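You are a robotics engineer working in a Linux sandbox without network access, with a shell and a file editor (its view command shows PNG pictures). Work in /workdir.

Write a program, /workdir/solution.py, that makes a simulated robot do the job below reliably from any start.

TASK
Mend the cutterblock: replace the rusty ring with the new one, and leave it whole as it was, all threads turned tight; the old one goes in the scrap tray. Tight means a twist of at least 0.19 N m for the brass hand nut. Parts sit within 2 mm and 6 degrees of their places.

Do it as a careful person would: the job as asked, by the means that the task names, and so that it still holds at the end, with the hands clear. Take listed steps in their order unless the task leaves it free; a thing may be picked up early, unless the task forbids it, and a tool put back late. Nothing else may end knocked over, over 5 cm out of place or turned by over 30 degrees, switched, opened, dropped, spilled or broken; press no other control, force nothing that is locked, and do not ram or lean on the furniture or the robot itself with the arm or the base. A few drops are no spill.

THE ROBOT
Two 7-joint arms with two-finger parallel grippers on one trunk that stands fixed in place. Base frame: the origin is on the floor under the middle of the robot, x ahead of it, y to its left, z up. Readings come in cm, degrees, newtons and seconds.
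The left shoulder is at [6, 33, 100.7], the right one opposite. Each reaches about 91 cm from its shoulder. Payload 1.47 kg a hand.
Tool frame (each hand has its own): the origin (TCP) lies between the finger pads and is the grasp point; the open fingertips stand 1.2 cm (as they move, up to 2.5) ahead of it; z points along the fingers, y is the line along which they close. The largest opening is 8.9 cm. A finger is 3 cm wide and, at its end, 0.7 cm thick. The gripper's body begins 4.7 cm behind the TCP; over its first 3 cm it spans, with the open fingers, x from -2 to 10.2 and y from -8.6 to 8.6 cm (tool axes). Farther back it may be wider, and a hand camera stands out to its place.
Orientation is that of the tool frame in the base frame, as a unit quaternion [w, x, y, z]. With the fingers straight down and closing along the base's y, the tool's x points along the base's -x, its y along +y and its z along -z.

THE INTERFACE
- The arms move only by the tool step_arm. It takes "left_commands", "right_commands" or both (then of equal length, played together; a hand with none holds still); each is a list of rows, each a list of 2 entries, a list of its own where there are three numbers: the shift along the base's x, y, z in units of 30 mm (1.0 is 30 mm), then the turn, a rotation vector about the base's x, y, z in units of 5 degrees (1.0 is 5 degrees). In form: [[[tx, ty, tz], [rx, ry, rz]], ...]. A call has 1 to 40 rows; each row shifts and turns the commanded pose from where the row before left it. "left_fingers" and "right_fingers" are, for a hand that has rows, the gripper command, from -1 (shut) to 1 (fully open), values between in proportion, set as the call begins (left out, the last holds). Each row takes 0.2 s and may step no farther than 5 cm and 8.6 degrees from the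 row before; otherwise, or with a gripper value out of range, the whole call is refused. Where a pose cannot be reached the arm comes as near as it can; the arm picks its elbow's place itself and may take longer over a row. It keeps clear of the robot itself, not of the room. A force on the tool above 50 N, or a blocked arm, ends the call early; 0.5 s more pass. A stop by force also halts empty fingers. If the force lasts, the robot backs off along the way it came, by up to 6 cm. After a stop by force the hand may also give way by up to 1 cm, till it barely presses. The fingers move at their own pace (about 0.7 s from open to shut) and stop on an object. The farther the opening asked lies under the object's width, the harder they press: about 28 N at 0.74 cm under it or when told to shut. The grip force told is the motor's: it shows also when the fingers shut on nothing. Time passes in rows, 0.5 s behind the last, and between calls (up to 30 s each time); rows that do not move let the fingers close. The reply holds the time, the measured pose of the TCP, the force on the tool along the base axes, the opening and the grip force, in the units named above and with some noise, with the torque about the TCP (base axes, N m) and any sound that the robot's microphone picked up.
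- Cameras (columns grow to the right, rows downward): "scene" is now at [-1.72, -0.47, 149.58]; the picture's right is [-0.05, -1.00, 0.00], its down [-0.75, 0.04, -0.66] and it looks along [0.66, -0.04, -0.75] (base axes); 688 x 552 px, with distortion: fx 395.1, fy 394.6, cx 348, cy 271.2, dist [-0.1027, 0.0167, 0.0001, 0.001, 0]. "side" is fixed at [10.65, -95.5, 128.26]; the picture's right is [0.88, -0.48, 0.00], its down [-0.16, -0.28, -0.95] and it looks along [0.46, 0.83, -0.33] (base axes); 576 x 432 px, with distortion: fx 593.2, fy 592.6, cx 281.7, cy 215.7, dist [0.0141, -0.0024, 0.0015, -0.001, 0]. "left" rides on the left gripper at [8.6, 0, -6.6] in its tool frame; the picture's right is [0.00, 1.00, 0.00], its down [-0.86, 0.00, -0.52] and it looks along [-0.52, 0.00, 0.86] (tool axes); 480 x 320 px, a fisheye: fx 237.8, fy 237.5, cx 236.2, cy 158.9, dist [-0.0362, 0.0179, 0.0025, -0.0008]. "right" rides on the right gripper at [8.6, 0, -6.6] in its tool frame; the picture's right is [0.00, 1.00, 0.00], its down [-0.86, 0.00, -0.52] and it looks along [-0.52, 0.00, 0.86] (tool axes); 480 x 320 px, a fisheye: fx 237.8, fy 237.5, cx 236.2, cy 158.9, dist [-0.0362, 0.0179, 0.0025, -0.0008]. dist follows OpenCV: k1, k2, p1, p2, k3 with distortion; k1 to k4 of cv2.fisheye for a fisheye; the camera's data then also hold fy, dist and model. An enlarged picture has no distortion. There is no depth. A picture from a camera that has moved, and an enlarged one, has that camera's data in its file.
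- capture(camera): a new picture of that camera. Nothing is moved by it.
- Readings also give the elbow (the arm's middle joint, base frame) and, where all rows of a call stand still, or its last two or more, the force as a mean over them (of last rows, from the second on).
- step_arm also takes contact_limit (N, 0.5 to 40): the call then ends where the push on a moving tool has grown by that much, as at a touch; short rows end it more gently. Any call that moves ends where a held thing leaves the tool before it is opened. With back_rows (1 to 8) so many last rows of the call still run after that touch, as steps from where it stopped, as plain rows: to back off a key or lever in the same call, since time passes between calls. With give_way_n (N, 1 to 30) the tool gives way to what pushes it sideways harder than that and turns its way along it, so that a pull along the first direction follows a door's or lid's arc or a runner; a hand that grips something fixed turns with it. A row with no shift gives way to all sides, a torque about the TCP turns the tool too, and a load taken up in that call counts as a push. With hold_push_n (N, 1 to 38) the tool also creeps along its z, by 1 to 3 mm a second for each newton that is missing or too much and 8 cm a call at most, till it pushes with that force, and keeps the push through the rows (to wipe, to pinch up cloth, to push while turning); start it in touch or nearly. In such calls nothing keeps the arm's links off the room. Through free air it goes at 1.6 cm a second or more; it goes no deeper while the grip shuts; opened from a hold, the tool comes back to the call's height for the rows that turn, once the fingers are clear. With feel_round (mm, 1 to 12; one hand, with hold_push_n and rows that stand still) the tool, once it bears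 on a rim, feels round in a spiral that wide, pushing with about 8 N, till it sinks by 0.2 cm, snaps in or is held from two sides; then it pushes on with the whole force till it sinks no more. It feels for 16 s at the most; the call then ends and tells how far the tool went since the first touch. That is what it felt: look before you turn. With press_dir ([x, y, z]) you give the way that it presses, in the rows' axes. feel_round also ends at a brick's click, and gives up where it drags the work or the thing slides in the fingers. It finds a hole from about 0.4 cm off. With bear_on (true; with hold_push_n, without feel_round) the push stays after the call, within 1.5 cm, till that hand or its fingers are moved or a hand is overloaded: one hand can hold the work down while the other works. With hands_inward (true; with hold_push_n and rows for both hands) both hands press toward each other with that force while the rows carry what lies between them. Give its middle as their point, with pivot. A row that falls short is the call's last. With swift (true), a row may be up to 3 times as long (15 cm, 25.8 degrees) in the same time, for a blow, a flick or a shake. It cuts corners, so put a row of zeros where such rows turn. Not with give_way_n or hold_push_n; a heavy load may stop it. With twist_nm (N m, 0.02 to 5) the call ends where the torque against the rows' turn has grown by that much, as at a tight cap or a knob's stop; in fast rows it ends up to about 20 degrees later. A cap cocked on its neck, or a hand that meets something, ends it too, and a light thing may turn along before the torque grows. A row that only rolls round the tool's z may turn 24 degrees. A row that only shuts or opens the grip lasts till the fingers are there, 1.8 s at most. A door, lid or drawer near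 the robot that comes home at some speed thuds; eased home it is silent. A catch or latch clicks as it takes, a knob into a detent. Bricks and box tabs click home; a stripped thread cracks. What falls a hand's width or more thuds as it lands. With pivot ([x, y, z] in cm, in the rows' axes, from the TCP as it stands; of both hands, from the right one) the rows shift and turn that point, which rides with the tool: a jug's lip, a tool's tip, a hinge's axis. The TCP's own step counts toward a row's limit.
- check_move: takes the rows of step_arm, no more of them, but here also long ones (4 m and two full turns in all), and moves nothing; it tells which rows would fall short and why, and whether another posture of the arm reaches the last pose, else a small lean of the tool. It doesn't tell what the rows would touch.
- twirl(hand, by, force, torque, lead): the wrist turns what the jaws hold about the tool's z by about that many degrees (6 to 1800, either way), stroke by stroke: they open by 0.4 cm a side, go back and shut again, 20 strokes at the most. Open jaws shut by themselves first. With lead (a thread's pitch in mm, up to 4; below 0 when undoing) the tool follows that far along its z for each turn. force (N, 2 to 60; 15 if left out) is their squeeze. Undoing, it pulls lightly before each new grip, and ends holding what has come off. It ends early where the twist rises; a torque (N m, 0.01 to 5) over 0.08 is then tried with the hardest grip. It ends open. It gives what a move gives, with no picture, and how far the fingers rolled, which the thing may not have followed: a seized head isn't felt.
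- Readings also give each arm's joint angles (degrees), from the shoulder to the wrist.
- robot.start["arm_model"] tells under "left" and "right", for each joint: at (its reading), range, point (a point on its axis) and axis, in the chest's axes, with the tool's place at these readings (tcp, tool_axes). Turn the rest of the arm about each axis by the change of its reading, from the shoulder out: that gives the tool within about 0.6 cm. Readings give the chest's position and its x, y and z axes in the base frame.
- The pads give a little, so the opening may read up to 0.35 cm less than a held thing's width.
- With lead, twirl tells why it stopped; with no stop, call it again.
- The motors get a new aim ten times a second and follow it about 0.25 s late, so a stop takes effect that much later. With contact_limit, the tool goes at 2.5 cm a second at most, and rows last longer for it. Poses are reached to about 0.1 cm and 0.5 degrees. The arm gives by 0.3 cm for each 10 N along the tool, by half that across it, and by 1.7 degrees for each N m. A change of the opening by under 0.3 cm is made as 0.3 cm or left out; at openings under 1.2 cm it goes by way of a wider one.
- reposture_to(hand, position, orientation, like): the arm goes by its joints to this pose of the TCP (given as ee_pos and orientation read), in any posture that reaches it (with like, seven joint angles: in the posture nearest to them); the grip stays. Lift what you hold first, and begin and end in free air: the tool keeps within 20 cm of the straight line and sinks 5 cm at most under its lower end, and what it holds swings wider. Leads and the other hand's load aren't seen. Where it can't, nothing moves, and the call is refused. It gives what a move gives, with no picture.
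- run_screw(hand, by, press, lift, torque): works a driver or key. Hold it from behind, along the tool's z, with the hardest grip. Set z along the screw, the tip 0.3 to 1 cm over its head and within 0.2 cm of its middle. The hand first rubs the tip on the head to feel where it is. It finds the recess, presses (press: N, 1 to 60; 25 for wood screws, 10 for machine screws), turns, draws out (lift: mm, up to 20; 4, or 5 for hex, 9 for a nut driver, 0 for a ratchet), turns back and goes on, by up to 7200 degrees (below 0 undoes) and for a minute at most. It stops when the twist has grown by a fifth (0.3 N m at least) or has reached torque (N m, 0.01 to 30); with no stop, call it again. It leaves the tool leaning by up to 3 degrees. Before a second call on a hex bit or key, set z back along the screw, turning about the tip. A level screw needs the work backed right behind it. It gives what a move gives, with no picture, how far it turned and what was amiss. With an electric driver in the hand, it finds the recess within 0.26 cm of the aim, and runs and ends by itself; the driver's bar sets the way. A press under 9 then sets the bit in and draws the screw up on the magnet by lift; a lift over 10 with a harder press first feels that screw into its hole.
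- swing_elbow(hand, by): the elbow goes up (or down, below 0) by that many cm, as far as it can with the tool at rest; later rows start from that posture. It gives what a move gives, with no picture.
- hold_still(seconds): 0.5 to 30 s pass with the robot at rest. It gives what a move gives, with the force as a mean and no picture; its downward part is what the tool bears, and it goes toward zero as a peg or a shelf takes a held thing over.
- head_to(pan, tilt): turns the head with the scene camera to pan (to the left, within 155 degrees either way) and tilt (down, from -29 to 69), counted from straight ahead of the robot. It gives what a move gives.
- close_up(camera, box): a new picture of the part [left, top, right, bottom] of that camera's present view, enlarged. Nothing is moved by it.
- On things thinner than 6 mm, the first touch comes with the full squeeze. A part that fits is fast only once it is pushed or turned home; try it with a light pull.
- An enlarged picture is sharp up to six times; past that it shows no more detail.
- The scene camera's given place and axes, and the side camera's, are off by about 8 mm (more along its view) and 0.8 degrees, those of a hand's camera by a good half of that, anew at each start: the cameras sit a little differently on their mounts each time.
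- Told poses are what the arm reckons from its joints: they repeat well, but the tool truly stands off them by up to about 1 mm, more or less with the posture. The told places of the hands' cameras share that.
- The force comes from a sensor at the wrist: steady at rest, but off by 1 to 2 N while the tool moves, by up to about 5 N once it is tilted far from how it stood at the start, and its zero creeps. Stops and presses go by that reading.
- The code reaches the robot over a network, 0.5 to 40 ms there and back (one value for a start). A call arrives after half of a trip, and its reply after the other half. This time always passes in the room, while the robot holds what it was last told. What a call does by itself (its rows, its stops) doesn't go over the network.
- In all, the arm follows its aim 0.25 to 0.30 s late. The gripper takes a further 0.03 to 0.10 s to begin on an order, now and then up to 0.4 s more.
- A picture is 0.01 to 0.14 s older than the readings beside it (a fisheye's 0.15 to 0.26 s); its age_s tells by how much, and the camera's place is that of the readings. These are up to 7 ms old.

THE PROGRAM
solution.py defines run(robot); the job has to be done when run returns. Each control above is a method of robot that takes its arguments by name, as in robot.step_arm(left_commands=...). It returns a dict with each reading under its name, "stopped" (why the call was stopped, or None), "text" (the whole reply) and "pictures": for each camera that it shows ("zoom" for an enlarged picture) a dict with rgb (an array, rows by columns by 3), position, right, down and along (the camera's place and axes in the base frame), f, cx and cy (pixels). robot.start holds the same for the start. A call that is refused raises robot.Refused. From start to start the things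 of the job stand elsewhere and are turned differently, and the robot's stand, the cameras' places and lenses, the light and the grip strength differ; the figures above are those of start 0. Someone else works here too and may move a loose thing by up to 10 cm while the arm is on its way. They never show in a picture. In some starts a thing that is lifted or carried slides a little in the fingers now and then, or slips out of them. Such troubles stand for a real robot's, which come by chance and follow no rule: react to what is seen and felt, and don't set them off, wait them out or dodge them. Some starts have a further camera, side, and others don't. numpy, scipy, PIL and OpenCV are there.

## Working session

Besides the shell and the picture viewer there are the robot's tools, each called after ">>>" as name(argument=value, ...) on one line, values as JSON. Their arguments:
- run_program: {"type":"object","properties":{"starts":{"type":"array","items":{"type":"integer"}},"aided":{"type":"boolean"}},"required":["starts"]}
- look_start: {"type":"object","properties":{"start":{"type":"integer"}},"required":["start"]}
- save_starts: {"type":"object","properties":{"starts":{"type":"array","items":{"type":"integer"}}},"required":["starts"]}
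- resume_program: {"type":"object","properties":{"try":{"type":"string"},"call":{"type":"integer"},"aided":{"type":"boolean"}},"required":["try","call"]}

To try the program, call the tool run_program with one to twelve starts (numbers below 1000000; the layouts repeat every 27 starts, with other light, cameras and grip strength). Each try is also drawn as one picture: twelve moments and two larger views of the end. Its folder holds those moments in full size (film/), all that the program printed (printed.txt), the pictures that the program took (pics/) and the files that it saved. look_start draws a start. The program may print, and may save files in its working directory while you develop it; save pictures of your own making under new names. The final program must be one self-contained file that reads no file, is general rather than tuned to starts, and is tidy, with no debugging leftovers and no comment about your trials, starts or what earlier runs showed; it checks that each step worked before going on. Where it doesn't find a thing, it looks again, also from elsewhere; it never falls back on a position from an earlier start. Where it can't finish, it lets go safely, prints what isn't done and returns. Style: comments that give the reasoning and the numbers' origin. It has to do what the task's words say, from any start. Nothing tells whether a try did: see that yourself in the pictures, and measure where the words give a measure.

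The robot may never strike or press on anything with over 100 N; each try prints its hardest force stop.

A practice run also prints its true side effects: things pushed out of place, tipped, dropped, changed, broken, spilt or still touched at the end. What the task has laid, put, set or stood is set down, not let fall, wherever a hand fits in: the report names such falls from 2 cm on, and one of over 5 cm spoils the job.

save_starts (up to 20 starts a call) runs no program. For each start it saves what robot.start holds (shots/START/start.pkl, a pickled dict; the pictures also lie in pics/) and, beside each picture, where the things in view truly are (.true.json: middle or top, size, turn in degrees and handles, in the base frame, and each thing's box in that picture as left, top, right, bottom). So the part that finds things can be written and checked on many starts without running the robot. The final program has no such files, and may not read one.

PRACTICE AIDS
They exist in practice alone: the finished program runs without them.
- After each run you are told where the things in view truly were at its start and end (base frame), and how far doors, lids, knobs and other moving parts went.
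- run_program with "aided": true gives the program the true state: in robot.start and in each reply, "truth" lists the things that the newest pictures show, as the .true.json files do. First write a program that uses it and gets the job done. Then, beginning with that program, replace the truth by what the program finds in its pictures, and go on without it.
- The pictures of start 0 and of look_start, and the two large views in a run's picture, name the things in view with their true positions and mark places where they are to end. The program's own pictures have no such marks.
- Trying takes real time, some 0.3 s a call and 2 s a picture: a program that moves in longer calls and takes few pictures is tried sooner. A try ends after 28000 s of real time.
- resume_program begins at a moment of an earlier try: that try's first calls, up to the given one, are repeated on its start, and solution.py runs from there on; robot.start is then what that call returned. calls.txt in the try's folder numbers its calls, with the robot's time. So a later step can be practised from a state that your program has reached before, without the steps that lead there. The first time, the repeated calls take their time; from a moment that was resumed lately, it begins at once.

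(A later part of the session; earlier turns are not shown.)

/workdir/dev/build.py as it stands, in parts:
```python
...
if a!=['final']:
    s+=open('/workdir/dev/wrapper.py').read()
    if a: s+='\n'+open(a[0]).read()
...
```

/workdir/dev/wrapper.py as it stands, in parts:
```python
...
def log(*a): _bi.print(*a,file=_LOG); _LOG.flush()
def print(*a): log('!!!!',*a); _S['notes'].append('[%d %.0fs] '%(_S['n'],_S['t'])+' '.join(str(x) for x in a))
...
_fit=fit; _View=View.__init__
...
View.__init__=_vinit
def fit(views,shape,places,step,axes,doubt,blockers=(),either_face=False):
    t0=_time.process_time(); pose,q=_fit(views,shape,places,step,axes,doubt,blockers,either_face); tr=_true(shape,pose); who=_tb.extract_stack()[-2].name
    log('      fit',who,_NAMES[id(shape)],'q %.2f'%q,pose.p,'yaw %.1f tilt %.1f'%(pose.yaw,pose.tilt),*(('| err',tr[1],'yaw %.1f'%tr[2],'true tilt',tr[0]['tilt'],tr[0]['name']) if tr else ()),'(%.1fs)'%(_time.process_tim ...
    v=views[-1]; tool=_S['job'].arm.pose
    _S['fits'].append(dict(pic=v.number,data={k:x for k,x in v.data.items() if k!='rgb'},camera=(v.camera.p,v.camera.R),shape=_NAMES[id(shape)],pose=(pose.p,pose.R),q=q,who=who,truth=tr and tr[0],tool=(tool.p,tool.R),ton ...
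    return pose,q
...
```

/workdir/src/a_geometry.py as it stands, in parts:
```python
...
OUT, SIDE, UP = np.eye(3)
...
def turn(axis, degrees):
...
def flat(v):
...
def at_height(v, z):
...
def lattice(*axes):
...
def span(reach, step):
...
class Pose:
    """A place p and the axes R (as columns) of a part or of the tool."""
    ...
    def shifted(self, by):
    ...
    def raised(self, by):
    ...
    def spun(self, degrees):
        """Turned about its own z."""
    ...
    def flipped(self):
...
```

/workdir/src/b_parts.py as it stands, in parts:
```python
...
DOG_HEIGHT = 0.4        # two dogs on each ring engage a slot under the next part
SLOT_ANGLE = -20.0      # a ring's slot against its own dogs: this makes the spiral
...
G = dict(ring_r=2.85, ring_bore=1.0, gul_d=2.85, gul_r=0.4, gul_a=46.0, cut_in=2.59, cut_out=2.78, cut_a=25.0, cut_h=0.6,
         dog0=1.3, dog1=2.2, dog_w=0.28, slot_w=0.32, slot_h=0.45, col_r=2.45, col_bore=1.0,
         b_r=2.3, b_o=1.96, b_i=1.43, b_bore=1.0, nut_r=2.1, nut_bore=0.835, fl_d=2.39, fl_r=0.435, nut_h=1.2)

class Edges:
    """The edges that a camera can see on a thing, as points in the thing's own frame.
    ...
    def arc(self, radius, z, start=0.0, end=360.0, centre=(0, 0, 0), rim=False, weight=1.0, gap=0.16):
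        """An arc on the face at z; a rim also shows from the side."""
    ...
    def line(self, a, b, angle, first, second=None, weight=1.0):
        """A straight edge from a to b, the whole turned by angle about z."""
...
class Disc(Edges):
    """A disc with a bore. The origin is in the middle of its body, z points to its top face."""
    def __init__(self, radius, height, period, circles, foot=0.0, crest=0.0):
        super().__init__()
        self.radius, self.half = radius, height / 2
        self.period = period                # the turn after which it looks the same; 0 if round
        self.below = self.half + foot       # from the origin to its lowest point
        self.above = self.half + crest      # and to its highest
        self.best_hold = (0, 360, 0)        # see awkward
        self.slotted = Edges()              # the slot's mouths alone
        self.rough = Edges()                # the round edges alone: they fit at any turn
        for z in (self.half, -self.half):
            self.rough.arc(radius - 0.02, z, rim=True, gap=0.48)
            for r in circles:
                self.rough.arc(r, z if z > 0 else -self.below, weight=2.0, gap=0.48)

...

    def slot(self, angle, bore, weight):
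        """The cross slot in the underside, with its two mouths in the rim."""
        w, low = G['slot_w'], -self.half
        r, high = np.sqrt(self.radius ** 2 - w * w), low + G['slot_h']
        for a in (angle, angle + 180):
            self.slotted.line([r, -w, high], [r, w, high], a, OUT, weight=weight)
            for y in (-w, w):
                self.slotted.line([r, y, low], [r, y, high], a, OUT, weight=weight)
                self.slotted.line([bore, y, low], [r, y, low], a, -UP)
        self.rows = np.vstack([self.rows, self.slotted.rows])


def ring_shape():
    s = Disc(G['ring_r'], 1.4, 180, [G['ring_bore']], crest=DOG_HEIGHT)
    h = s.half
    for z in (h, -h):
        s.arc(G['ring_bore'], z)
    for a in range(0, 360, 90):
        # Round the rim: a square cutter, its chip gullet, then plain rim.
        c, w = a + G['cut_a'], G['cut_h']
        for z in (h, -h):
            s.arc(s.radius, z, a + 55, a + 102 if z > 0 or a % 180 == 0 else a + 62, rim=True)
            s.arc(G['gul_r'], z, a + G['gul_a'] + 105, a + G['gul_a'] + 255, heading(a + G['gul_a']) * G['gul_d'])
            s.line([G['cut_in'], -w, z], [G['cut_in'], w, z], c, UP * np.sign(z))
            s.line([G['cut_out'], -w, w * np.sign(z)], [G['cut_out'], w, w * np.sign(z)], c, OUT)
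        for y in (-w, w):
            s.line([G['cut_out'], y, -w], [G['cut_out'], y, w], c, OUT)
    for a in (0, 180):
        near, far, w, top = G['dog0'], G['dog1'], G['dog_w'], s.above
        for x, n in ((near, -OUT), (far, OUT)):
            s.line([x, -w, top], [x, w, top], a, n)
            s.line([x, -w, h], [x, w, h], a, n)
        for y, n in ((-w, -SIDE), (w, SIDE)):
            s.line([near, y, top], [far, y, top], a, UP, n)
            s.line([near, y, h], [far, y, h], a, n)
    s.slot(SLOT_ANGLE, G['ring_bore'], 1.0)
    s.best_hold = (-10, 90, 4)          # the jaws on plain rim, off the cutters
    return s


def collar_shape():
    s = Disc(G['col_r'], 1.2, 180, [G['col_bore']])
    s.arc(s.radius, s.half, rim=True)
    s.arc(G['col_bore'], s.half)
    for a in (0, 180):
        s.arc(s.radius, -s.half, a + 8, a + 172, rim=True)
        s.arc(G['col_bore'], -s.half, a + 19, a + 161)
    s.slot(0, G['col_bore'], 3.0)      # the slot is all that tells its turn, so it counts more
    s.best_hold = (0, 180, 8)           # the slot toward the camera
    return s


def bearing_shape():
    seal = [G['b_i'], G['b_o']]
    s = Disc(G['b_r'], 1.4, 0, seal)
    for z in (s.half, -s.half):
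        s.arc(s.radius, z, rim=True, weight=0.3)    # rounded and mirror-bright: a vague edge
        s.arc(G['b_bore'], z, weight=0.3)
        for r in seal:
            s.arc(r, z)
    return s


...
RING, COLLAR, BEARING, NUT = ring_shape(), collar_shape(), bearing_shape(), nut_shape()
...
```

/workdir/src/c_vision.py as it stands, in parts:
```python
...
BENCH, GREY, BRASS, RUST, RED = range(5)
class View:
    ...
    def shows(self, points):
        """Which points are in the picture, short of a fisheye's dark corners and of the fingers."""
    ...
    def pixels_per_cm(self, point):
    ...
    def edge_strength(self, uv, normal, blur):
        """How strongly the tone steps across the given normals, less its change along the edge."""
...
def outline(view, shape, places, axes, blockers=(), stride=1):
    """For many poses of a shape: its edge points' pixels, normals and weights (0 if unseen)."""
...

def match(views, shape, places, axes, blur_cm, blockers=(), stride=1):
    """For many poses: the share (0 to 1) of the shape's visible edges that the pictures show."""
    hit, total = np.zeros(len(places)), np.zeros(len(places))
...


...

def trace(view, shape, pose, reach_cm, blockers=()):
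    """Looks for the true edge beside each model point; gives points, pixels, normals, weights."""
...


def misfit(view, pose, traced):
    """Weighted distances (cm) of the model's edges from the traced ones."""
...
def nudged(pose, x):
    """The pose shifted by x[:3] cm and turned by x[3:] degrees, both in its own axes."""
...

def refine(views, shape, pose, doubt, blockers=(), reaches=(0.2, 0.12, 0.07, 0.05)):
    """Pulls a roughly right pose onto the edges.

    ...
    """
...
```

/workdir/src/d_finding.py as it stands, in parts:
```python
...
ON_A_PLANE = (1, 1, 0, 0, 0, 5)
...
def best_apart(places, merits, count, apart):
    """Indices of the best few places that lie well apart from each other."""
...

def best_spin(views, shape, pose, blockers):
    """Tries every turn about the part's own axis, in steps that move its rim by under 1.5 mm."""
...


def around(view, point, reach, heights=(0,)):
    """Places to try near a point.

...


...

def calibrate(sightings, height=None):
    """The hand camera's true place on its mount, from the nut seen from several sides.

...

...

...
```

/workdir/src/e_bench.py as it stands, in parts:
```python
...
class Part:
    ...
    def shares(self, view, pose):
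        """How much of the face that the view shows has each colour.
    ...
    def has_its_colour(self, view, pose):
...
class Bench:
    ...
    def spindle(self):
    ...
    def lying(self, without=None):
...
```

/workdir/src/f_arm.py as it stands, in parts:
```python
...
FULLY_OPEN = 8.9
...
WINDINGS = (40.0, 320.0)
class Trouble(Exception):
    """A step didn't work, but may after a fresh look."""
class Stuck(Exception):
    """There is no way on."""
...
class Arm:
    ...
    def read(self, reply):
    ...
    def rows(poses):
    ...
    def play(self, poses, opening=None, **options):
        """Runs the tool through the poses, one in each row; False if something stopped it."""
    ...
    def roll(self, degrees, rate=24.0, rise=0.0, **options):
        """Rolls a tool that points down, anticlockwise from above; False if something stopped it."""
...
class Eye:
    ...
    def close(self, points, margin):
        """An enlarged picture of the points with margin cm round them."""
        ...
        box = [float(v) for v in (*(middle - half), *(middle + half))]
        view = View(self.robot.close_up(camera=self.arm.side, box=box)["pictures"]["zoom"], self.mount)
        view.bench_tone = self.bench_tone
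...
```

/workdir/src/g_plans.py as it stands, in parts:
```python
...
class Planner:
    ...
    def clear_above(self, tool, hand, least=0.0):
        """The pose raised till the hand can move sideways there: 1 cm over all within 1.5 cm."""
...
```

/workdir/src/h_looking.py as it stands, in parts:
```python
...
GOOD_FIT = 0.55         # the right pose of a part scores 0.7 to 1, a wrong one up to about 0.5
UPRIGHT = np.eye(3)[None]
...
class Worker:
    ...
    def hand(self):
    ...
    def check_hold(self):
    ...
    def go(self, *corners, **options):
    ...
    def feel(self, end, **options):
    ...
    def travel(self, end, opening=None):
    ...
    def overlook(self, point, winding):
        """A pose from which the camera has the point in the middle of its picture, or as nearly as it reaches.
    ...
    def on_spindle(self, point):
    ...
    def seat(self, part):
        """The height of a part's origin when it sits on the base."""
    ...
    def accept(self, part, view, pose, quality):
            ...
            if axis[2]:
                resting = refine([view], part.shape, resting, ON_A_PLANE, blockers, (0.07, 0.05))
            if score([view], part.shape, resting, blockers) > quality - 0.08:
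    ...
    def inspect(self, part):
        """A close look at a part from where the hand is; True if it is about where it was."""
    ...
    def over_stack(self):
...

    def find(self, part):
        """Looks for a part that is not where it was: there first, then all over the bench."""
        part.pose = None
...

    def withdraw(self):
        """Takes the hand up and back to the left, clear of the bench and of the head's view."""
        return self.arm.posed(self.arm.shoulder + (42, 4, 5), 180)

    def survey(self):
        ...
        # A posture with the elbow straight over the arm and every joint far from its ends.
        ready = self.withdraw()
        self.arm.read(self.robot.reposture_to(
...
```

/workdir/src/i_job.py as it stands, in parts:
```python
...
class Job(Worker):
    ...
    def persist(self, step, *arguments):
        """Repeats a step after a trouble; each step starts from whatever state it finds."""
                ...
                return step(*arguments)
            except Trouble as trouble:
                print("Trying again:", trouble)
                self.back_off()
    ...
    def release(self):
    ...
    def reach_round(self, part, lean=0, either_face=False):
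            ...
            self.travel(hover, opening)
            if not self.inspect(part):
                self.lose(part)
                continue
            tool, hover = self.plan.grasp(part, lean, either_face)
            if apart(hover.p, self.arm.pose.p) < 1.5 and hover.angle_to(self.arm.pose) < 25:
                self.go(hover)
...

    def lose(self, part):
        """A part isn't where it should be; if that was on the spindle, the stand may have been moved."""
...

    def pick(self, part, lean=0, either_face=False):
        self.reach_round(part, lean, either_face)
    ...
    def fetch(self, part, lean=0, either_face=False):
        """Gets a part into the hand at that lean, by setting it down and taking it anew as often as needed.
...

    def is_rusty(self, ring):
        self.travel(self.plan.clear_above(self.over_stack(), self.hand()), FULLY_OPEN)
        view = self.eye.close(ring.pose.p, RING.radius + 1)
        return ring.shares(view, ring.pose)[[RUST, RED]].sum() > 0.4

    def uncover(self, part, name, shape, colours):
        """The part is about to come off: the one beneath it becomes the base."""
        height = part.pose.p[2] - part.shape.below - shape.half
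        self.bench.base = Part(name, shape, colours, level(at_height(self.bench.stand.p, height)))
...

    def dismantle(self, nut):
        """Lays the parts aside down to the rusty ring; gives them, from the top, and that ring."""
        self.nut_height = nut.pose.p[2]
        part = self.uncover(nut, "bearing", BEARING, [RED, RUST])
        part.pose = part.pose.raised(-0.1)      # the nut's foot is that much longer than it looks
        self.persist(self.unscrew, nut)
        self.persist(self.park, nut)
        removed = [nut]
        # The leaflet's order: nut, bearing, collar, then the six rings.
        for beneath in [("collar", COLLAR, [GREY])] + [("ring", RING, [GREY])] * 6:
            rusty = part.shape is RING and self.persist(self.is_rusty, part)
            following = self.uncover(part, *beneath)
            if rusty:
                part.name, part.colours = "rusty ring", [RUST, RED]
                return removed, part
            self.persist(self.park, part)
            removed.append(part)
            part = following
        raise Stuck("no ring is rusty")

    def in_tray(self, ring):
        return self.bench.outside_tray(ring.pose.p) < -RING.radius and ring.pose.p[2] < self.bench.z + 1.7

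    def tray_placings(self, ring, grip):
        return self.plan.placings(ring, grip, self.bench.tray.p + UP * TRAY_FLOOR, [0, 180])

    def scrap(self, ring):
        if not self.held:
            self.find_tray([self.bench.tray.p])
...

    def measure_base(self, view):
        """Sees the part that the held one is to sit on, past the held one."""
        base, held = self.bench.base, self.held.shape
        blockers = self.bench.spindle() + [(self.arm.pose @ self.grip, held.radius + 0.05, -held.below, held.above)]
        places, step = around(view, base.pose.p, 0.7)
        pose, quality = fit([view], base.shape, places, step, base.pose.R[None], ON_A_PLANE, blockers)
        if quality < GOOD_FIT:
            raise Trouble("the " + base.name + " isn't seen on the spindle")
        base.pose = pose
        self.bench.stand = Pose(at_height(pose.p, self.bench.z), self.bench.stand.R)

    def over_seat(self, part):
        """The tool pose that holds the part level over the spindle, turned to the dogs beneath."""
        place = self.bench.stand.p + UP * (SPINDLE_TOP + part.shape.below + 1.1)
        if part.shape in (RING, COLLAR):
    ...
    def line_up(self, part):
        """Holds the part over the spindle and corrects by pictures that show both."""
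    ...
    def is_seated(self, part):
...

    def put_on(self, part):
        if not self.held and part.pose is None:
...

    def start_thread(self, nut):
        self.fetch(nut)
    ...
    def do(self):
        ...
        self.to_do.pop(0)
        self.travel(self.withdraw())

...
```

View /tmp/a.png

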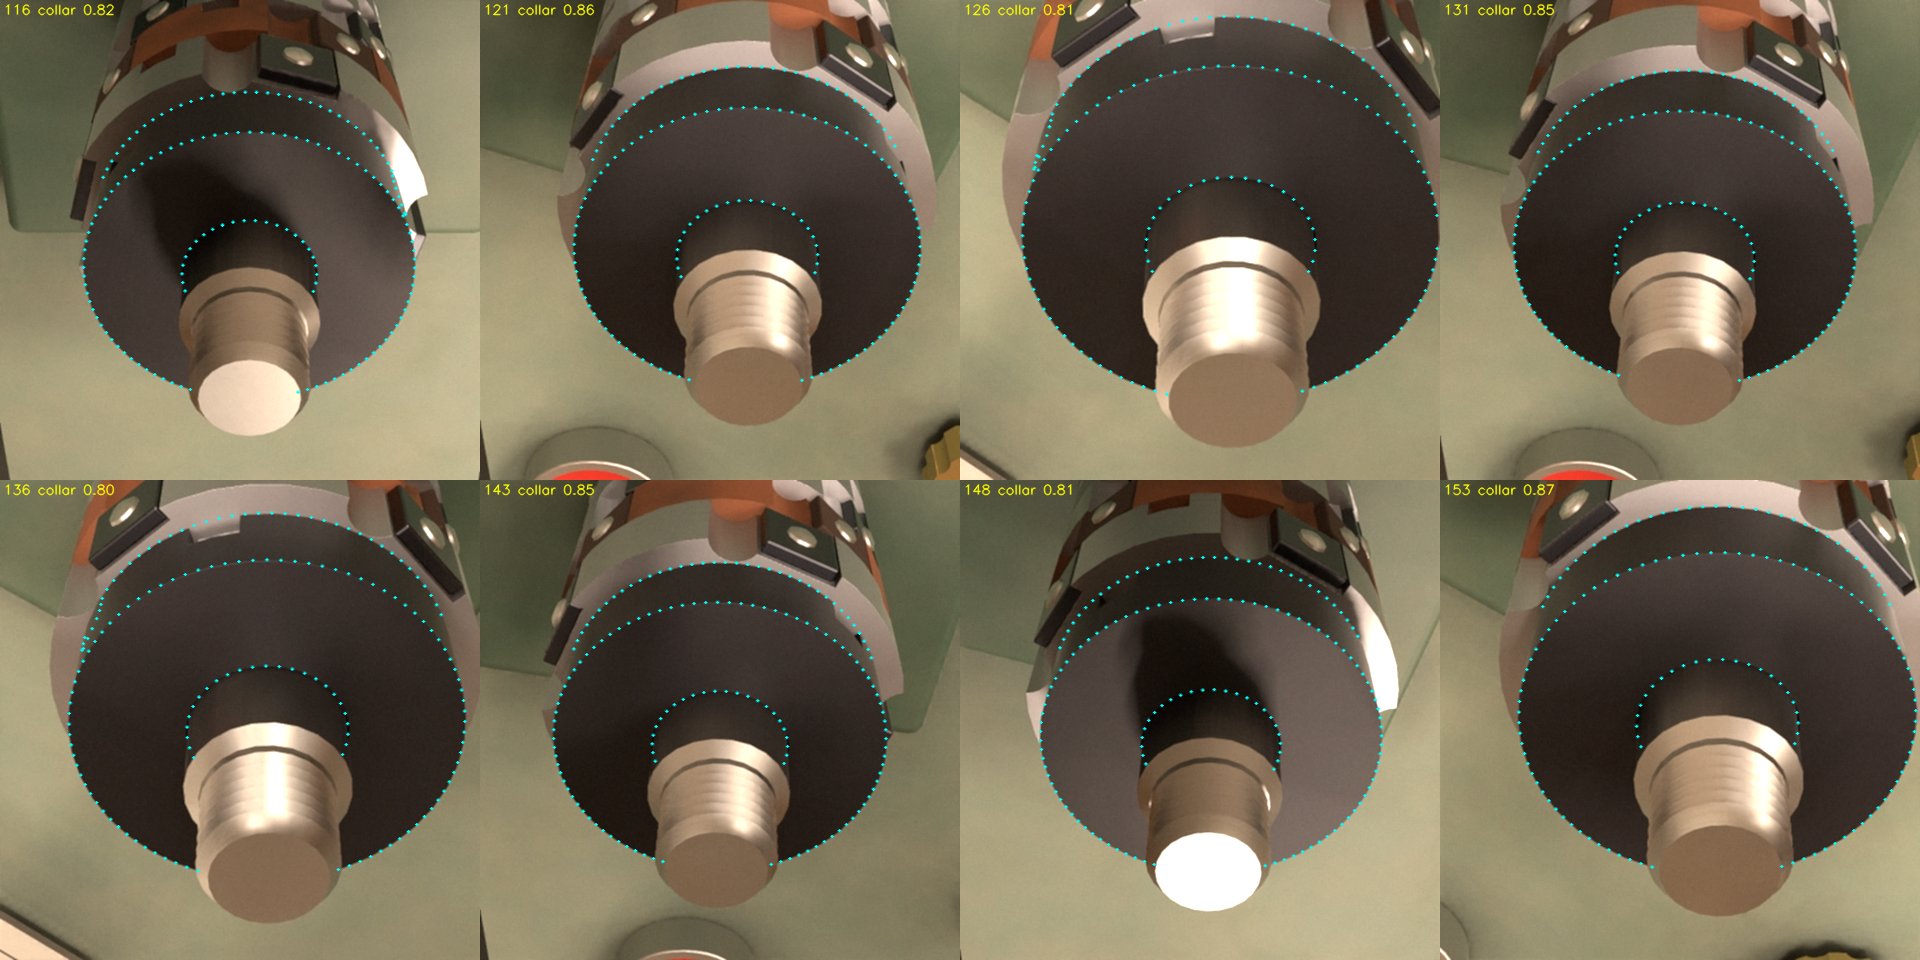

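```bash
cd /workdir && cat dev/dims.py; python3 - <<'E'
s=open('src/b_parts.py').read()
s=s.replace("col_r=2.45","col_r=2.5").replace("b_r=2.3, b_o=1.96, b_i=1.43","b_r=2.35, b_o=1.99, b_i=1.45")
s=s.replace("""        self.slotted = Edges()              # the slot's mouths alone
        self.rough""","""        self.marks = self                   # the edges that tell its turn
        self.rough""")
old=s[s.index("    def slot(self"):s.index("def ring_shape")]
s=s.replace(old,"\n")
s=s.replace("""    s.slot(SLOT_ANGLE, G['ring_bore'], 1.0)
""","""        w, high = G['slot_w'], G['slot_h'] - h
        mouth = np.sqrt(s.radius ** 2 - w * w)
        s.line([mouth, -w, high], [mouth, w, high], a + SLOT_ANGLE, OUT)
        for y in (-w, w):
            s.line([mouth, y, -h], [mouth, y, high], a + SLOT_ANGLE, OUT)
            s.line([G['ring_bore'], y, -h], [mouth, y, -h], a + SLOT_ANGLE, -UP)
""")
old=s[s.index("def collar_shape"):s.index("def bearing_shape")]
s=s.replace(old,'''def collar_shape():
    s = Disc(G['col_r'], 1.2, 180, [G['col_bore']])
    for z in (s.half, -s.half):
        s.arc(s.radius, z, rim=True)
        s.arc(G['col_bore'], z)
    # Only the slot tells its turn, and that shows plainly only from below.
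    s.marks = Edges()
    for a, y in lattice([0, 180], [-G['slot_w'], G['slot_w']]):
        s.marks.line([G['col_bore'], y, -s.half], [s.radius - 0.05, y, -s.half], a, -UP, weight=2.0)
    s.rows = np.vstack([s.rows, s.marks.rows])
    return s


''')
open('src/b_parts.py','w').write(s)

s=open('src/c_vision.py').read()
old=s[s.index("def match("):s.index("def trace(")]
s=s.replace(old,'''def tally(view, shape, places, axes, blur_cm, blockers=(), stride=1):
    """For many poses: the weight of the shape's edges that the picture shows, and of all that it should."""
    hit, total = np.zeros(len(places)), np.zeros(len(places))
    blur = np.clip(blur_cm * view.pixels_per_cm(places[0]), 1, 8)
    for i in range(0, len(places), 1500):
        part = slice(i, i + 1500)
        uv, normal, weight = outline(view, shape, places[part], axes[part], blockers, stride)
        s = view.edge_strength(uv, normal, blur) ** 2
        hit[part] = (weight * s / (s + 0.07 ** 2)).sum(1)    # a step of 7 % counts half
        total[part] = weight.sum(1)
    return hit, total


def match(view, shape, places, axes, blur_cm, blockers=(), stride=1):
    """For many poses: the share (0 to 1) of the shape's visible edges that the picture shows."""
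    hit, total = tally(view, shape, places, axes, blur_cm, blockers, stride)
    # A pose that shows only a few edges must not win on those few.
    return hit / np.maximum(total, 0.22 * shape.rows[::stride, 12].sum())


def score(view, shape, pose, blockers=()):
    return float(match(view, shape, pose.p[None], pose.R[None], 0.02, blockers)[0])


def evidence(view, shape, places, axes, blur_cm, blockers=()):
    """Edges found less edges missed. Unlike a share, it prefers the pose that explains more."""
    hit, total = tally(view, shape, places, axes, blur_cm, blockers)
    return hit - 0.5 * total


''')
old=s[s.index("def refine("):]
s=s.replace(old,'''def refine(view, shape, pose, doubt, blockers=(), reaches=(0.2, 0.12, 0.07, 0.05)):
    """Pulls a roughly right pose onto the edges.

    doubt holds the uncertainty of each of the part's six freedoms (cm and
    degrees, in its own axes); a 0 keeps that freedom fixed.
    """
    free = np.flatnonzero(np.array(doubt) > 0)
    doubt = np.array(doubt, float)[free]
    for reach in reaches:
        traced = trace(view, shape, pose, reach, blockers)
        for _ in range(3):
            gap, weight = misfit(view, pose, traced)
            weight = weight / (1 + (gap / (reach / 3)) ** 2) ** 2
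            J = np.column_stack([(misfit(view, nudged(pose, np.eye(6)[k] * 0.01), traced)[0] - gap) / 0.01
                                 for k in free])
            # An edge point is good to about 0.5 mm, given that neighbours err alike.
            x = np.zeros(6)
            x[free] = np.linalg.solve(J.T @ (J * weight[:, None]) + np.diag((0.05 / doubt) ** 2),
                                      -J.T @ (gap * weight))
            pose = nudged(pose, x)
    return pose
''')
open('src/c_vision.py','w').write(s)

s=open('src/d_finding.py').read()
old=s[s.index("def best_spin"):s.index("def around")]
s=s.replace(old,'''def best_spin(view, shape, pose, blockers):
    """Tries every turn about the part's own axis, in steps that move its rim by under 1.5 mm.

    Where no mark is in sight, all turns tie and the given one stays.
    """
    axes = np.array([pose.spun(a).R for a in np.arange(0, shape.period or 1, 3.0)])
    merits = evidence(view, shape.marks, np.tile(pose.p, (len(axes), 1)), axes, 0.05, blockers)
    return Pose(pose.p, axes[merits.argmax()])


''')
old=s[s.index("def fit("):s.index("def calibrate")]
s=s.replace(old,'''def fit(view, shape, places, step, axes, doubt, blockers=(), either_face=False):
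    """The best pose of a disc among the places (step apart) and axes, refined, and its score.

    Only the round edges count at first, so that the turn needn't be known.
    """
    places, axes = np.repeat(places, len(axes), 0), np.tile(axes, (len(places), 1, 1))
    merits = match(view, shape.rough, places, axes, 0.55 * step, blockers)
    found = []
    # Tilting a part by a radian counts like shifting it by 2 cm.
    for i in best_apart(np.hstack([places, 2 * axes[:, :, 2]]), merits, 3, 0.6):
        rough = refine(view, shape.rough, Pose(places[i], axes[i]), doubt[:5] + (0,), blockers, (2 * step, step))
        for pose in (rough, rough.flipped())[:1 + either_face]:
            found.append(refine(view, shape, best_spin(view, shape, pose, blockers), doubt, blockers))
    pose = max(found, key=lambda pose: evidence(view, shape, pose.p[None], pose.R[None], 0.02, blockers))
    return pose, score(view, shape, pose, blockers)


def fit_box(view, shape, centre, reach, blockers=()):
    """The pose of a box that stands on the bench near the centre, and its score."""
    places = centre + lattice(span(reach, 0.4), span(reach, 0.4), [0])
    axes = np.array([turn(UP, a) for a in range(0, 180, 4)])
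    places, axes = np.repeat(places, len(axes), 0), np.tile(axes, (len(places), 1, 1))
    i = match(view, shape, places, axes, 0.25, blockers, stride=2).argmax()
    pose = refine(view, shape, Pose(places[i], axes[i]), ON_A_PLANE, blockers, (0.5, 0.3, 0.2))
    return pose, score(view, shape, pose, blockers)


''')
open('src/d_finding.py','w').write(s)
for f in ['src/h_looking.py','src/i_job.py']:
    s=open(f).read(); s=s.replace("([view], ","(view, "); open(f,'w').write(s)
s=open('dev/wrapper.py').read()
s=s.replace("def fit(views,","def fit(v,").replace("_fit(views,","_fit(v,").replace("v=views[-1]; ","")
open('dev/wrapper.py','w').write(s)
E
grep -n "\[view\]\|views" src/*.py
```

```text
exec(open('/workdir/dev/lib.py').read())
def points_for(make,keys,vals,base):
    G0=dict(G); out=make().rows[:,:3].copy(); J=[]
    for k in keys:
        for e in (1e-4,-1e-4):
            G[k]=G0[k]+e; r=make().rows[:,:3]; G[k]=G0[k]
            if r.shape==out.shape: J.append((r-out)/e); break
    return out,np.array(J)
def trace_idx(v,shape,pose,reach,bl=()):
    uv,n,w=(a[0] for a in outline(v,shape,pose.p[None],pose.R[None],bl))
    return np.flatnonzero(w>0),trace(v,shape,pose,reach,bl)
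if __name__=='__main__':
  M=pickle.load(open('/workdir/dev/mounts013.pkl','rb'))
  keys=['nut_r','nut_bore','fl_d','fl_r','nut_h']
  for it in range(2):
    NUTm=nut_shape(); P0,J=points_for(nut_shape,keys,None,None)
    D=[]
    for s in M:
        run=f'013_start{s}'; T=load(run,'scene')['truth']; nut=np.array([t for t in T if 'nut' in t['name']][0]['centre']); nut[2]=88.4
        vs=[View(load(run,n),Pose(*M[s])) for n in ('n0','n1','n2','n3')]
        D.append((s,nut,[(v,)+trace_idx(v,NUTm,refine([v],NUTm,level(nut),(1,1,1,0,0,5)),0.07) for v in vs]))
    def res(x):
        P=P0+np.tensordot(x[:5],J,1); out=[]
        for i,(s,nut,L) in enumerate(D):
            y=x[5+9*i:14+9*i]; m=Pose(M[s][0]+y[:3],from_rotvec(y[3:6])@M[s][1]); p=level(nut+[y[6],y[7],0],y[8])
            out+=[m.p/.6,rotvec(m.R)/.5]
            for v,idx,t in L:
                v.correct(m); g,w=misfit(v,p,(P[idx],)+t[1:]); out.append(g*np.sqrt(w)/0.03)
        return np.concatenate(out)
    x=least_squares(res,np.zeros(5+9*len(D)),loss='soft_l1',max_nfev=8).x
    for k,d in zip(keys,x): G[k]+=d
    print({k:round(G[k],3) for k in keys})
src/h_looking.py:71:        """Wide views: first of the given places, to which the caller may add, then of the whole bench."""
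```

```bash
cd /workdir && python3 - <<'E'
s=open('src/h_looking.py').read()
s=s.replace('''    def find(self, part):
''','''    def move_stand(self, shift):
        """Notes that the stand is elsewhere, with all that sits on it."""
        for part in self.bench.lying() + [self.bench.base]:
            if self.on_spindle(part.pose.p):
                part.pose = part.pose.shifted(shift)
                part.last_seen = part.pose.p
        self.bench.stand = self.bench.stand.shifted(shift)

    def find_stand(self, top):
        """Looks for the stack by its top part, as far off as someone may have moved it; True if seen."""
        for winding in sorted((50, 310), key=lambda winding: abs(winding - self.arm.winding)):
            self.travel(self.plan.clear_above(self.overlook(top.pose.p, winding), self.hand()))
            view = self.eye.close(top.pose.p, 13)
            pose, quality = fit(view, top.shape, *around(view, top.pose.p, 11), UPRIGHT, ON_A_PLANE)
            if quality > GOOD_FIT and top.has_its_colour(view, pose):
                self.move_stand(flat(pose.p - top.pose.p))
                return True
        return False

    def find(self, part):
''')
s=s.replace('''        """Takes the hand up and back to the left, clear of the bench and of the head's view."""
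''','''        """A pose up and back to the left, clear of the bench and of the head's view."""
''').replace("def withdraw(self)","def rest_pose(self)").replace("self.withdraw()","self.rest_pose()")
open('src/h_looking.py','w').write(s)

s=open('src/i_job.py').read()
s=s.replace('''            except Trouble as trouble:
                print("Trying again:", trouble)''','''            except (Trouble, self.robot.Refused) as trouble:
                print("Trying again:", trouble)''')
s=s.replace('''            if not self.inspect(part):
                self.lose(part)
                continue
''','''            if not self.inspect(part):
                if not (self.on_spindle(part.pose.p) and self.find_stand(part)):
                    part.pose = None
                continue
''')
old=s[s.index("    def lose("):s.index("    def pick(")]
s=s.replace(old,"")
old=s[s.index("    def is_rusty("):s.index("    def uncover(")]
s=s.replace(old,'''    def is_rusty(self, ring):
        """Looks at the ring that is now uppermost; this also gives its turn."""
        self.travel(self.plan.clear_above(self.over_stack(), self.hand()), FULLY_OPEN)
        view = self.eye.close(ring.pose.p, RING.radius + 1)
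        self.measure_base(view)
        return ring.shares(view, ring.pose)[[RUST, RED]].sum() > 0.4

''')
old=s[s.index("    def dismantle("):s.index("    def in_tray(")]
s=s.replace(old,'''    def dismantle(self, nut):
        """Lays the parts aside down to the rusty ring; gives them, from the top, and that ring."""
        self.nut_height = nut.pose.p[2]
        bearing = self.uncover(nut, "bearing", BEARING, [RED, RUST])
        bearing.pose = bearing.pose.raised(-0.1)      # the nut's foot is that much longer than it looks
        self.persist(self.unscrew, nut)
        self.persist(self.park, nut)
        # The leaflet's order: nut, bearing, collar, then six rings.
        collar = self.uncover(bearing, "collar", COLLAR, [GREY])
        self.persist(self.park, bearing)
        ring = self.uncover(collar, "ring", RING, [GREY, RUST, RED])
        self.persist(self.park, collar)
        removed = [nut, bearing, collar]
        for count in range(6):
            rusty = self.persist(self.is_rusty, ring)
            if count == 0:      # the collar's slot lay along this ring's dogs
                collar.pose = collar.pose.spun(ring.pose.yaw)
            beneath = self.uncover(ring, "ring", RING, [GREY, RUST, RED])
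            if rusty:
                ring.name, ring.colours = "rusty ring", [RUST, RED]
                return removed, ring
            ring.colours = [GREY]
            self.persist(self.park, ring)
            removed.append(ring)
            ring = beneath
        raise Stuck("no ring is rusty")

''')
old=s[s.index("    def measure_base("):s.index("    def over_seat(")]
s=s.replace(old,'''    def measure_base(self, view):
        """Sees the uppermost part on the spindle, past whatever the hand holds."""
        base, blockers = self.bench.base, self.bench.spindle()
        if self.held:
            held = self.held.shape
            blockers.append((self.arm.pose @ self.grip, held.radius + 0.05, -held.below, held.above))
        pose, quality = fit(view, base.shape, *around(view, base.pose.p, 0.7), base.pose.R[None], ON_A_PLANE, blockers)
        if quality < GOOD_FIT:
            self.find_stand(base)
            raise Trouble("the " + base.name + " wasn't seen on the spindle")
        self.move_stand(flat(pose.p - self.bench.stand.p))
        base.pose = pose

''')
old=s[s.index("    def put_on("):s.index("    def start_thread(")]
s=s.replace(old,'''    def slide_down(self, height):
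        """Lowers the held part along the spindle, to about that height of the tool; gives what is left to go."""
        for _ in range(4):
            self.feel(Pose(at_height(self.arm.pose.p, height - 0.3), self.arm.pose.R), step=0.2, limit=7)
            sideways = flat(self.arm.force)
            if self.arm.pose.p[2] < height + DOG_HEIGHT / 2 or np.linalg.norm(sideways) < 1.5:
                break
            self.arm.play([self.arm.pose.shifted(0.015 * sideways)])     # the arm gives 0.015 cm for each N
        return self.arm.pose.p[2] - height

    def find_dogs(self, height):
        """Turns the held part, lightly pressed, till its slot drops over the dogs: a little, then half a turn."""
        home = self.arm.winding
        low = np.clip(home - 95, WINDINGS[0], WINDINGS[1] - 190)
        for winding in (home + 5, home - 5, low + 190, low):
            free = self.arm.roll(winding - self.arm.winding, rate=1.5, hold_push_n=5, twist_nm=0.15)
            self.check_hold()
            if self.arm.pose.p[2] < height + DOG_HEIGHT / 2 or not free:
                return self.slide_down(height)
        return self.arm.pose.p[2] - height

    def put_on(self, part):
        if not self.held and part.pose is None:
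            self.find(part)
        if not self.is_seated(part):
            self.fetch(part)
            tool = self.line_up(part)
            height = tool.p[2] + self.seat(part) - (tool @ self.grip).p[2]
            left = self.slide_down(height)
            if part.shape.period and DOG_HEIGHT / 2 < left < 2 * DOG_HEIGHT:
                left = self.find_dogs(height)
            if left > DOG_HEIGHT / 2:
                raise Trouble("the " + part.name + " stops short of its seat")
            self.release()
            if not self.inspect(part):
                part.pose = None
            if not self.is_seated(part):
                raise Trouble("the " + part.name + " doesn't sit on its seat")
        self.bench.parts.remove(part)
        self.bench.base = part

''')
s=s.replace("self.travel(self.withdraw())","self.travel(self.rest_pose())")
open('src/i_job.py','w').write(s)
E
cat > dev/lg.sh <<'E'
#!/bin/bash
# lg.sh run from to : compact log between call numbers
python3 - "$@" <<'P'
import sys,re
run=sys.argv[1]; a=int(sys.argv[2]) if len(sys.argv)>2 else 0; b=int(sys.argv[3]) if len(sys.argv)>3 else 10**9; only=sys.argv[4] if len(sys.argv)>4 else None
n=0
for l in open(f'/workdir/runs/{run}/log.txt'):
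    m=re.match(r'\s+#(\d+)',l)
    if m: n=int(m.group(1))
    if a<=n<=b and (not only or re.search(only,l)):
        if 'close_up' in l or ' capture ' in l: pic=n; 
        if 'close_up' in l: continue
        l=re.sub(r' J \[[^]]*\]','',l.rstrip()); l=re.sub(r'STOP stopped in (row \d+) \(left hand\): the force on the tool changed.*',r'TOUCH \1',l)
        l=l.replace("'left_fingers'",'f').replace("'contact_limit'",'cl').replace(', ',' ').replace('true tilt','tt').replace('(left hand)','')
        l=re.sub(r' \(\d+\.\ds\)| \(cpu \d+\)','',l); l=re.sub(r' +',' ',l)
        if l.startswith(' fit'): l=' @%d'%n+l[4:]
        print(l[:210])
P
E
chmod +x dev/lg.sh; python3 dev/build.py
```

```text
1863 lines
```

>>> run_program(starts=[0], aided=true)

```text
start 0: the program ran to its end; ended at 389 s after 236 calls; force stops 0; side effects: sh rusty is still touched; picture: runs/016_start0/film.png
truly, at the start (base frame, cm): ring middle [69.5, 17.0, 77.1], turned -70.0 degrees; ring middle [69.5, 17.0, 78.5], turned -50.0 degrees; ring middle [69.5, 17.0, 79.9], turned -30.0 degrees; ring middle [69.5, 17.0, 81.3], turned -10.0 degrees; ring middle [60.5, 2.2, 74.9], turned 75.0 degrees; ring middle [69.5, 17.0, 84.1], turned 30.0 degrees; top collar middle [69.5, 17.0, 85.2], turned 50.0 degrees; guide bearing middle [69.5, 17.0, 86.5], turned -90.0 degrees; brass hand nut middle [69.5, 17.0, 88.1], turned -90.0 degrees; rusty ring middle [69.5, 17.0, 82.7], turned 10.0 degrees; scrap tray top [63.0, -11.3, 74.4], turned -111.0 degrees; scrap tray middle [63.0, -11.3, 75.2], turned -111.0 degrees
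truly, at the end (base frame, cm): ring middle [69.5, 17.0, 77.1], turned -70.0 degrees; ring middle [69.5, 17.0, 78.5], turned -50.0 degrees; ring middle [69.5, 17.0, 79.9], turned -30.0 degrees; ring middle [69.5, 17.0, 81.3], turned -10.0 degrees; ring middle [60.5, 2.2, 74.9], turned 75.0 degrees; ring middle [54.3, 10.3, 74.9], turned 25.0 degrees; top collar middle [57.6, 40.9, 74.6], turned 74.0 degrees; guide bearing middle [67.6, 35.4, 74.7], turned -72.0 degrees; brass hand nut middle [56.5, 29.9, 74.8], turned 75.0 degrees; rusty ring middle [55.1, -8.4, 91.3], turned -10.0 degrees; scrap tray top [63.0, -11.3, 74.4], turned -111.0 degrees; scrap tray middle [63.0, -11.3, 75.2], turned -111.0 degrees; setting stand middle [69.5, 17.0, 81.2], turned -90.0 degrees; leaflet middle [92.5, 0.8, 87.3], turned -98.0 degrees; grooved post middle [58.5, -55.5, 82.3], turned -90.0 degrees; grooved post middle [58.5, -60.5, 82.3], turned 0.0 degrees
[143 204s] Trying again: the ring slipped out of the fingers
[180 256s] Trying again: the rusty ring slipped out of the fingers
[236 389s] Stopped: the scrap tray is nowhere to be seen - not done: put the rusty ring in the scrap tray; put the new ring and the other parts on; tighten the nut
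calls 236 robot 389 s real 376 s cpu 30 s left: ['put the rusty ring in the scrap tray', 'put the new ring and the other parts on', 'tighten the nut']
```

```bash
cd /workdir && dev/lg.sh 016_start0 96 212
```

```text
 #97 144s 12 {f: 0.35} [69.38 17.12 91.85] F [0.3 0.1 -0.4] T [-0.01 0.04 0.0] w 5.99
 @99 inspect bearing q 0.91 [69.49 17.2 86.53] yaw 0.1 tilt 0.2 | err [-0.01 0.2 0.03] yaw -0.0 tt 0 guide bearing
 #101 146s 2 [69.56 17.19 91.87] F [0.2 -0.1 -0.1] T [0.02 0.02 -0.01] w 5.99
 #102 149s 9 {cl: 6} [69.45 17.18 88.33] F [0.2 -0.1 0.2] T [0.01 0.02 0.01] w 5.99
 #103 150s 1 {f: -1.0} [69.46 17.17 88.36] F [0.3 -0.1 0.0] T [0.02 0.03 0.0] w 4.68
 #104 153s 8 {cl: 12} [69.44 17.19 92.05] F [0.1 0.1 -1.3] T [-0.02 0.01 0.0] w 4.68
SET_DOWN (0 180 90)
 #106 156s 12 [67.47 35.5 82.53] F [0.1 -0.1 -1.2] T [0.01 0.0 0.0] w 4.68
 #108 capture left []
 #109 160s 14 {cl: 5} [67.45 35.47 77.13] F [0.2 0.0 -0.8] T [0.01 0.02 0.0] w 4.68
 #110 162s 15 {cl: 5} [67.56 35.52 76.58] F [0.3 0.0 0.3] T [0.03 0.0 -0.01] w 4.68 TOUCH row 9
 #111 163s 1 {f: 0.35} [67.47 35.49 76.58] F [0.3 0.0 0.2] T [0.0 0.04 0.0] w 5.99
 #112 164s 2 [67.51 35.53 80.08] F [0.2 -0.1 0.1] T [0.02 0.02 -0.01] w 5.99
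== state 112
PARK collar
PICK collar
 #114 168s 12 {f: 0.42} [69.43 17.18 90.63] F [0.2 0.1 -0.1] T [-0.01 0.03 0.0] w 6.27
 @116 inspect collar q 0.86 [69.51 17.18 85.18] yaw -0.1 tilt 0.3 | err [ 0.01 0.18 -0.02] yaw -50.1 tt 0 top collar
 #118 170s 2 [69.55 17.22 90.64] F [0.3 0.1 0.0] T [-0.02 0.04 0.0] w 6.27
 #119 172s 9 {cl: 6} [69.54 17.14 87.11] F [0.3 0.0 0.0] T [0.0 0.03 0.0] w 6.27
 #120 174s 1 {f: -1.0} [69.52 17.13 87.15] F [0.5 0.1 0.1] T [-0.02 0.07 0.0] w 4.93
 #121 175s 4 {cl: 12} [69.5 17.14 89.16] F [0.3 -0.3 -1.5] T [-0.01 0.05 -0.02] w 4.93
SET_DOWN (0 180 90)
 #123 179s 15 [57.55 41.06 82.53] F [0.3 -0.1 -1.2] T [0.01 0.03 0.0] w 4.93
 #125 capture left []
 #126 183s 14 {cl: 5} [57.59 40.86 77.2] F [0.3 -0.2 -1.2] T [0.03 0.03 0.0] w 4.93
 #127 186s 16 {cl: 5} [57.55 40.97 76.55] F [0.3 0.1 0.3] T [-0.03 0.06 0.0] w 4.93 TOUCH row 9
 #128 187s 1 {f: 0.42} [57.55 40.97 76.55] F [0.3 0.0 -0.1] T [0.0 0.04 0.0] w 6.27
 #129 188s 2 [57.55 41.01 80.06] F [0.3 0.1 -0.1] T [-0.02 0.04 0.0] w 6.27
== state 129
 #130 192s 14 {f: 1.0} [69.46 17.05 92.97] F [0.2 0.2 0.1] T [-0.03 0.01 0.0] w 8.88
 @132 measure_base ring q 0.71 [69.45 17.26 83.9 ] yaw 50.3 tilt 0.0 | err [-0.05 0.26 -0. ] yaw 0.3 tt 0 ring
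== state 132
PARK ring
PICK ring
 #134 195s 7 {f: 0.57} [69.52 17.31 89.11] F [0.2 0.1 0.1] T [-0.01 0.02 0.0] w 7.0
 @136 inspect ring q 0.83 [69.4 17.33 84.08] yaw 49.6 tilt 0.3 | err [-0.1 0.33 0.18] yaw -0.4 tt 0 ring
 #138 198s 2 [69.43 17.3 89.33] F [0.2 0.1 0.0] T [-0.01 0.03 0.0] w 7.0
 #139 200s 9 {cl: 6} [69.39 17.33 85.82] F [0.2 0.1 0.1] T [-0.01 0.03 0.0] w 7.0
 #140 201s 1 {f: -1.0} [69.4 17.33 85.82] F [0.5 -0.1 0.2] T [0.02 0.06 0.01] w 5.68
 #141 203s 4 {cl: 12} [69.36 17.33 87.79] F [0.4 -0.1 -2.4] T [0.01 0.03 -0.01] w 5.68
SET_DOWN (0 180 90)
 #143 204s 14 [69.21 17.29 96.67] F [0.5 0.2 0.0] T [-0.02 0.06 0.0] w 0.0 STOP stopped in row 5 : the held thing left the tool; the commanded pose is now the measured one
!!!! Trying again: the ring slipped out of the fingers
BACK_OFF
 #144 206s 1 {f: 0.24} [69.21 17.28 96.67] F [0.5 0.1 0.1] T [-0.01 0.06 0.0] w 5.52
 #145 206s 1 {cl: 12} [69.21 17.28 96.67] F [0.4 0.0 0.0] T [-0.01 0.05 0.0] w 5.52
PARK ring
FIND ring
 #146 209s 7 {f: 1.0} [69.5 17.26 93.04] F [0.4 -0.1 0.1] T [0.01 0.04 0.0] w 8.88
 @148 find_on_spindle ring q 0.80 [69.38 17.31 84.51] yaw 62.4 tilt 0.2 | err [-0.12 0.31 0.21] yaw -0.6 tt 0 ring
PICK ring
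 #150 215s 14 {f: 0.57} [69.41 17.37 89.82] F [0.3 0.0 0.1] T [0.01 0.04 0.0] w 7.0
 @152 inspect ring q 0.86 [69.62 17.29 84.51] yaw 62.4 tilt 0.8 | err [0.12 0.29 0.21] yaw -0.6 tt 0 ring
 #154 217s 2 [69.61 17.27 89.7] F [0.3 0.0 0.0] T [0.01 0.04 0.0] w 7.0
 #155 220s 9 {cl: 6} [69.64 17.25 86.3] F [0.2 0.2 0.0] T [-0.02 0.01 0.01] w 7.0
 #156 221s 1 {f: -1.0} [69.65 17.24 86.31] F [3.8 -0.5 -0.1] T [-0.06 0.0 0.0] w 5.8
 #157 222s 4 {cl: 12} [69.64 17.26 88.09] F [4.5 -0.6 -3.2] T [-0.02 -0.05 0.0] w 5.8
SET_DOWN (0 180 90)
 #159 226s 14 [54.44 10.48 82.75] F [0.3 0.3 -2.2] T [-0.03 0.04 0.0] w 5.8
 #161 capture left []
 #162 230s 14 {cl: 5} [54.48 10.51 77.15] F [0.4 -0.2 -2.4] T [0.04 0.04 0.01] w 5.8
 #163 232s 16 {cl: 5} [54.51 10.5 76.76] F [0.1 0.0 -2.4] T [0.0 -0.01 0.01] w 5.8 TOUCH row 7
 #164 234s 1 {f: 0.57} [54.52 10.49 76.77] F [0.3 -0.1 0.0] T [0.01 0.03 0.0] w 7.03
 #165 234s 2 [54.5 10.47 80.23] F [0.2 -0.1 0.0] T [0.01 0.02 0.0] w 7.03
== state 165
 #166 237s 11 {f: 1.0} [69.37 17.25 92.99] F [0.2 0.2 -0.1] T [-0.02 0.02 0.0] w 8.88
 @168 measure_base ring q 0.65 [69.58 17.26 82.5 ] yaw 29.3 tilt 0.0 | err [ 0.08 0.26 -0. ] yaw -0.7 tt 0 rusty ring
== state 168
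SCRAP rusty ring
FIND_TRAY
 #169 242s 13 {f: 1.0} [57.4 -5.12 101.04] F [0.2 0.0 0.0] T [0.0 0.02 0.0] w 8.88
 #171 capture left []
 @171_box q 0.97 [ 62.72 -10.59 74. ] yaw 69 [([63.0 -11.3 74.4] -111.0)]
PICK rusty ring 5 True
 #173 248s 13 {f: 0.57} [69.7 17.13 87.7] F [0.1 0.0 0.0] T [0.0 0.01 0.0] w 7.0
 @175 inspect ring q 0.78 [69.51 17.3 82.66] yaw 29.7 tilt 0.3 | err [0.01 0.3 0.16] yaw -0.3 tt 0 rusty ring
 #177 250s 2 [69.51 17.11 87.84] F [0.1 0.2 0.1] T [-0.03 0.0 0.0] w 7.0
 #178 253s 9 {cl: 6} [69.61 17.18 84.43] F [-0.2 0.1 0.1] T [-0.02 -0.05 -0.01] w 7.0
 #179 254s 1 {f: -1.0} [69.59 17.15 84.47] F [-3.7 0.4 1.0] T [-0.02 -0.01 0.01] w 5.8
 #180 256s 4 {cl: 12} [69.52 17.19 86.53] F [-0.7 0.1 -0.2] T [-0.02 -0.03 0.0] w 1.99 STOP stopped in row 4 : the held thing left the tool; the commanded pose is now the measured one
!!!! Trying again: the rusty ring slipped out of the fingers
BACK_OFF
 #181 257s 1 {f: 0.24} [69.53 17.19 86.53] F [0.2 0.0 -0.1] T [0.01 0.02 0.0] w 5.49
 #182 258s 1 {cl: 12} [69.52 17.19 86.53] F [0.3 0.1 -0.2] T [-0.01 0.03 0.0] w 5.49
SCRAP rusty ring
FIND_TRAY
 #183 261s 14 {f: 1.0} [57.32 -5.22 100.94] F [0.1 0.1 -0.3] T [-0.01 0.0 0.0] w 8.88
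 #185 capture left []
 @185_box q 0.98 [ 62.72 -10.62 74. ] yaw 69 [([63.0 -11.3 74.4] -111.0)]
FIND rusty ring
 #186 267s 13 {f: 1.0} [69.61 17.25 93.06] F [0.0 0.2 -0.2] T [-0.03 -0.01 -0.01] w 8.88
 @188 find_on_spindle ring q 0.82 [69.42 17.31 82.75] yaw 30.0 tilt 1.0 | err [-0.08 0.31 0.25] yaw 1.0 tt 0 rusty ring
PICK rusty ring 5 True
 #190 271s 7 {f: 0.57} [69.57 17.12 87.66] F [0.2 0.2 -0.2] T [-0.03 0.02 0.0] w 6.97
 @192 inspect ring q 0.80 [69.44 17.29 82.7 ] yaw 29.0 tilt 0.3 | err [-0.06 0.29 0.2 ] yaw -0.0 tt 0 rusty ring
 #194 274s 2 [69.5 17.18 87.96] F [0.1 0.2 -0.2] T [-0.03 0.01 0.0] w 6.97
 #195 276s 9 {cl: 6} [69.46 17.15 84.5] F [0.1 0.2 0.0] T [-0.03 0.02 -0.01] w 6.97
 #196 278s 1 {f: -1.0} [69.47 17.16 84.51] F [0.0 0.2 0.0] T [-0.03 0.0 0.0] w 5.8
 #197 279s 4 {cl: 12} [69.44 17.17 86.42] F [0.0 0.0 -2.2] T [0.01 -0.02 -0.01] w 5.8
 @199 measure_grip ring q 0.64 [69.45 17.31 84.64] yaw 29.0 tilt 0.2 | err [-0.04 0.31 0.14] yaw 0.0 tt 0 rusty ring
 #201 285s 18 [62.64 -10.7 81.39] F [0.2 0.3 -2.3] T [-0.03 0.02 0.0] w 5.8
 #203 capture left []
FIND_TRAY
 #204 289s 14 [56.34 -6.59 93.0] F [0.1 0.3 -2.6] T [-0.05 0.01 -0.01] w 5.8
 #206 capture left []
 @206_box q 0.73 [ 62.89 -10.43 74. ] yaw 68 [([63.0 -11.3 74.4] -111.0)]
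 #207 299s 38 [58.27 -3.87 92.96] F [0.2 0.3 -2.3] T [-0.05 0.03 -0.01] w 5.8
 #209 capture left []
 @209_box q 0.88 [ 62.74 -11.26 74. ] yaw 69 [([63.0 -11.3 74.4] -111.0)]
 #210 309s 37 [55.11 -8.07 92.98] F [0.0 0.2 -2.4] T [-0.02 -0.02 0.0] w 5.8
 #212 capture left []
 @212_box q 0.86 [ 62.98 -10.66 74. ] yaw 65 [([63.0 -11.3 74.4] -111.0)]
```

```bash
cd /workdir && python3 dev/views.py 016_start0 132 136 152 168 175 199 203 206 209 125 161 171
```

```text
(no output)
```

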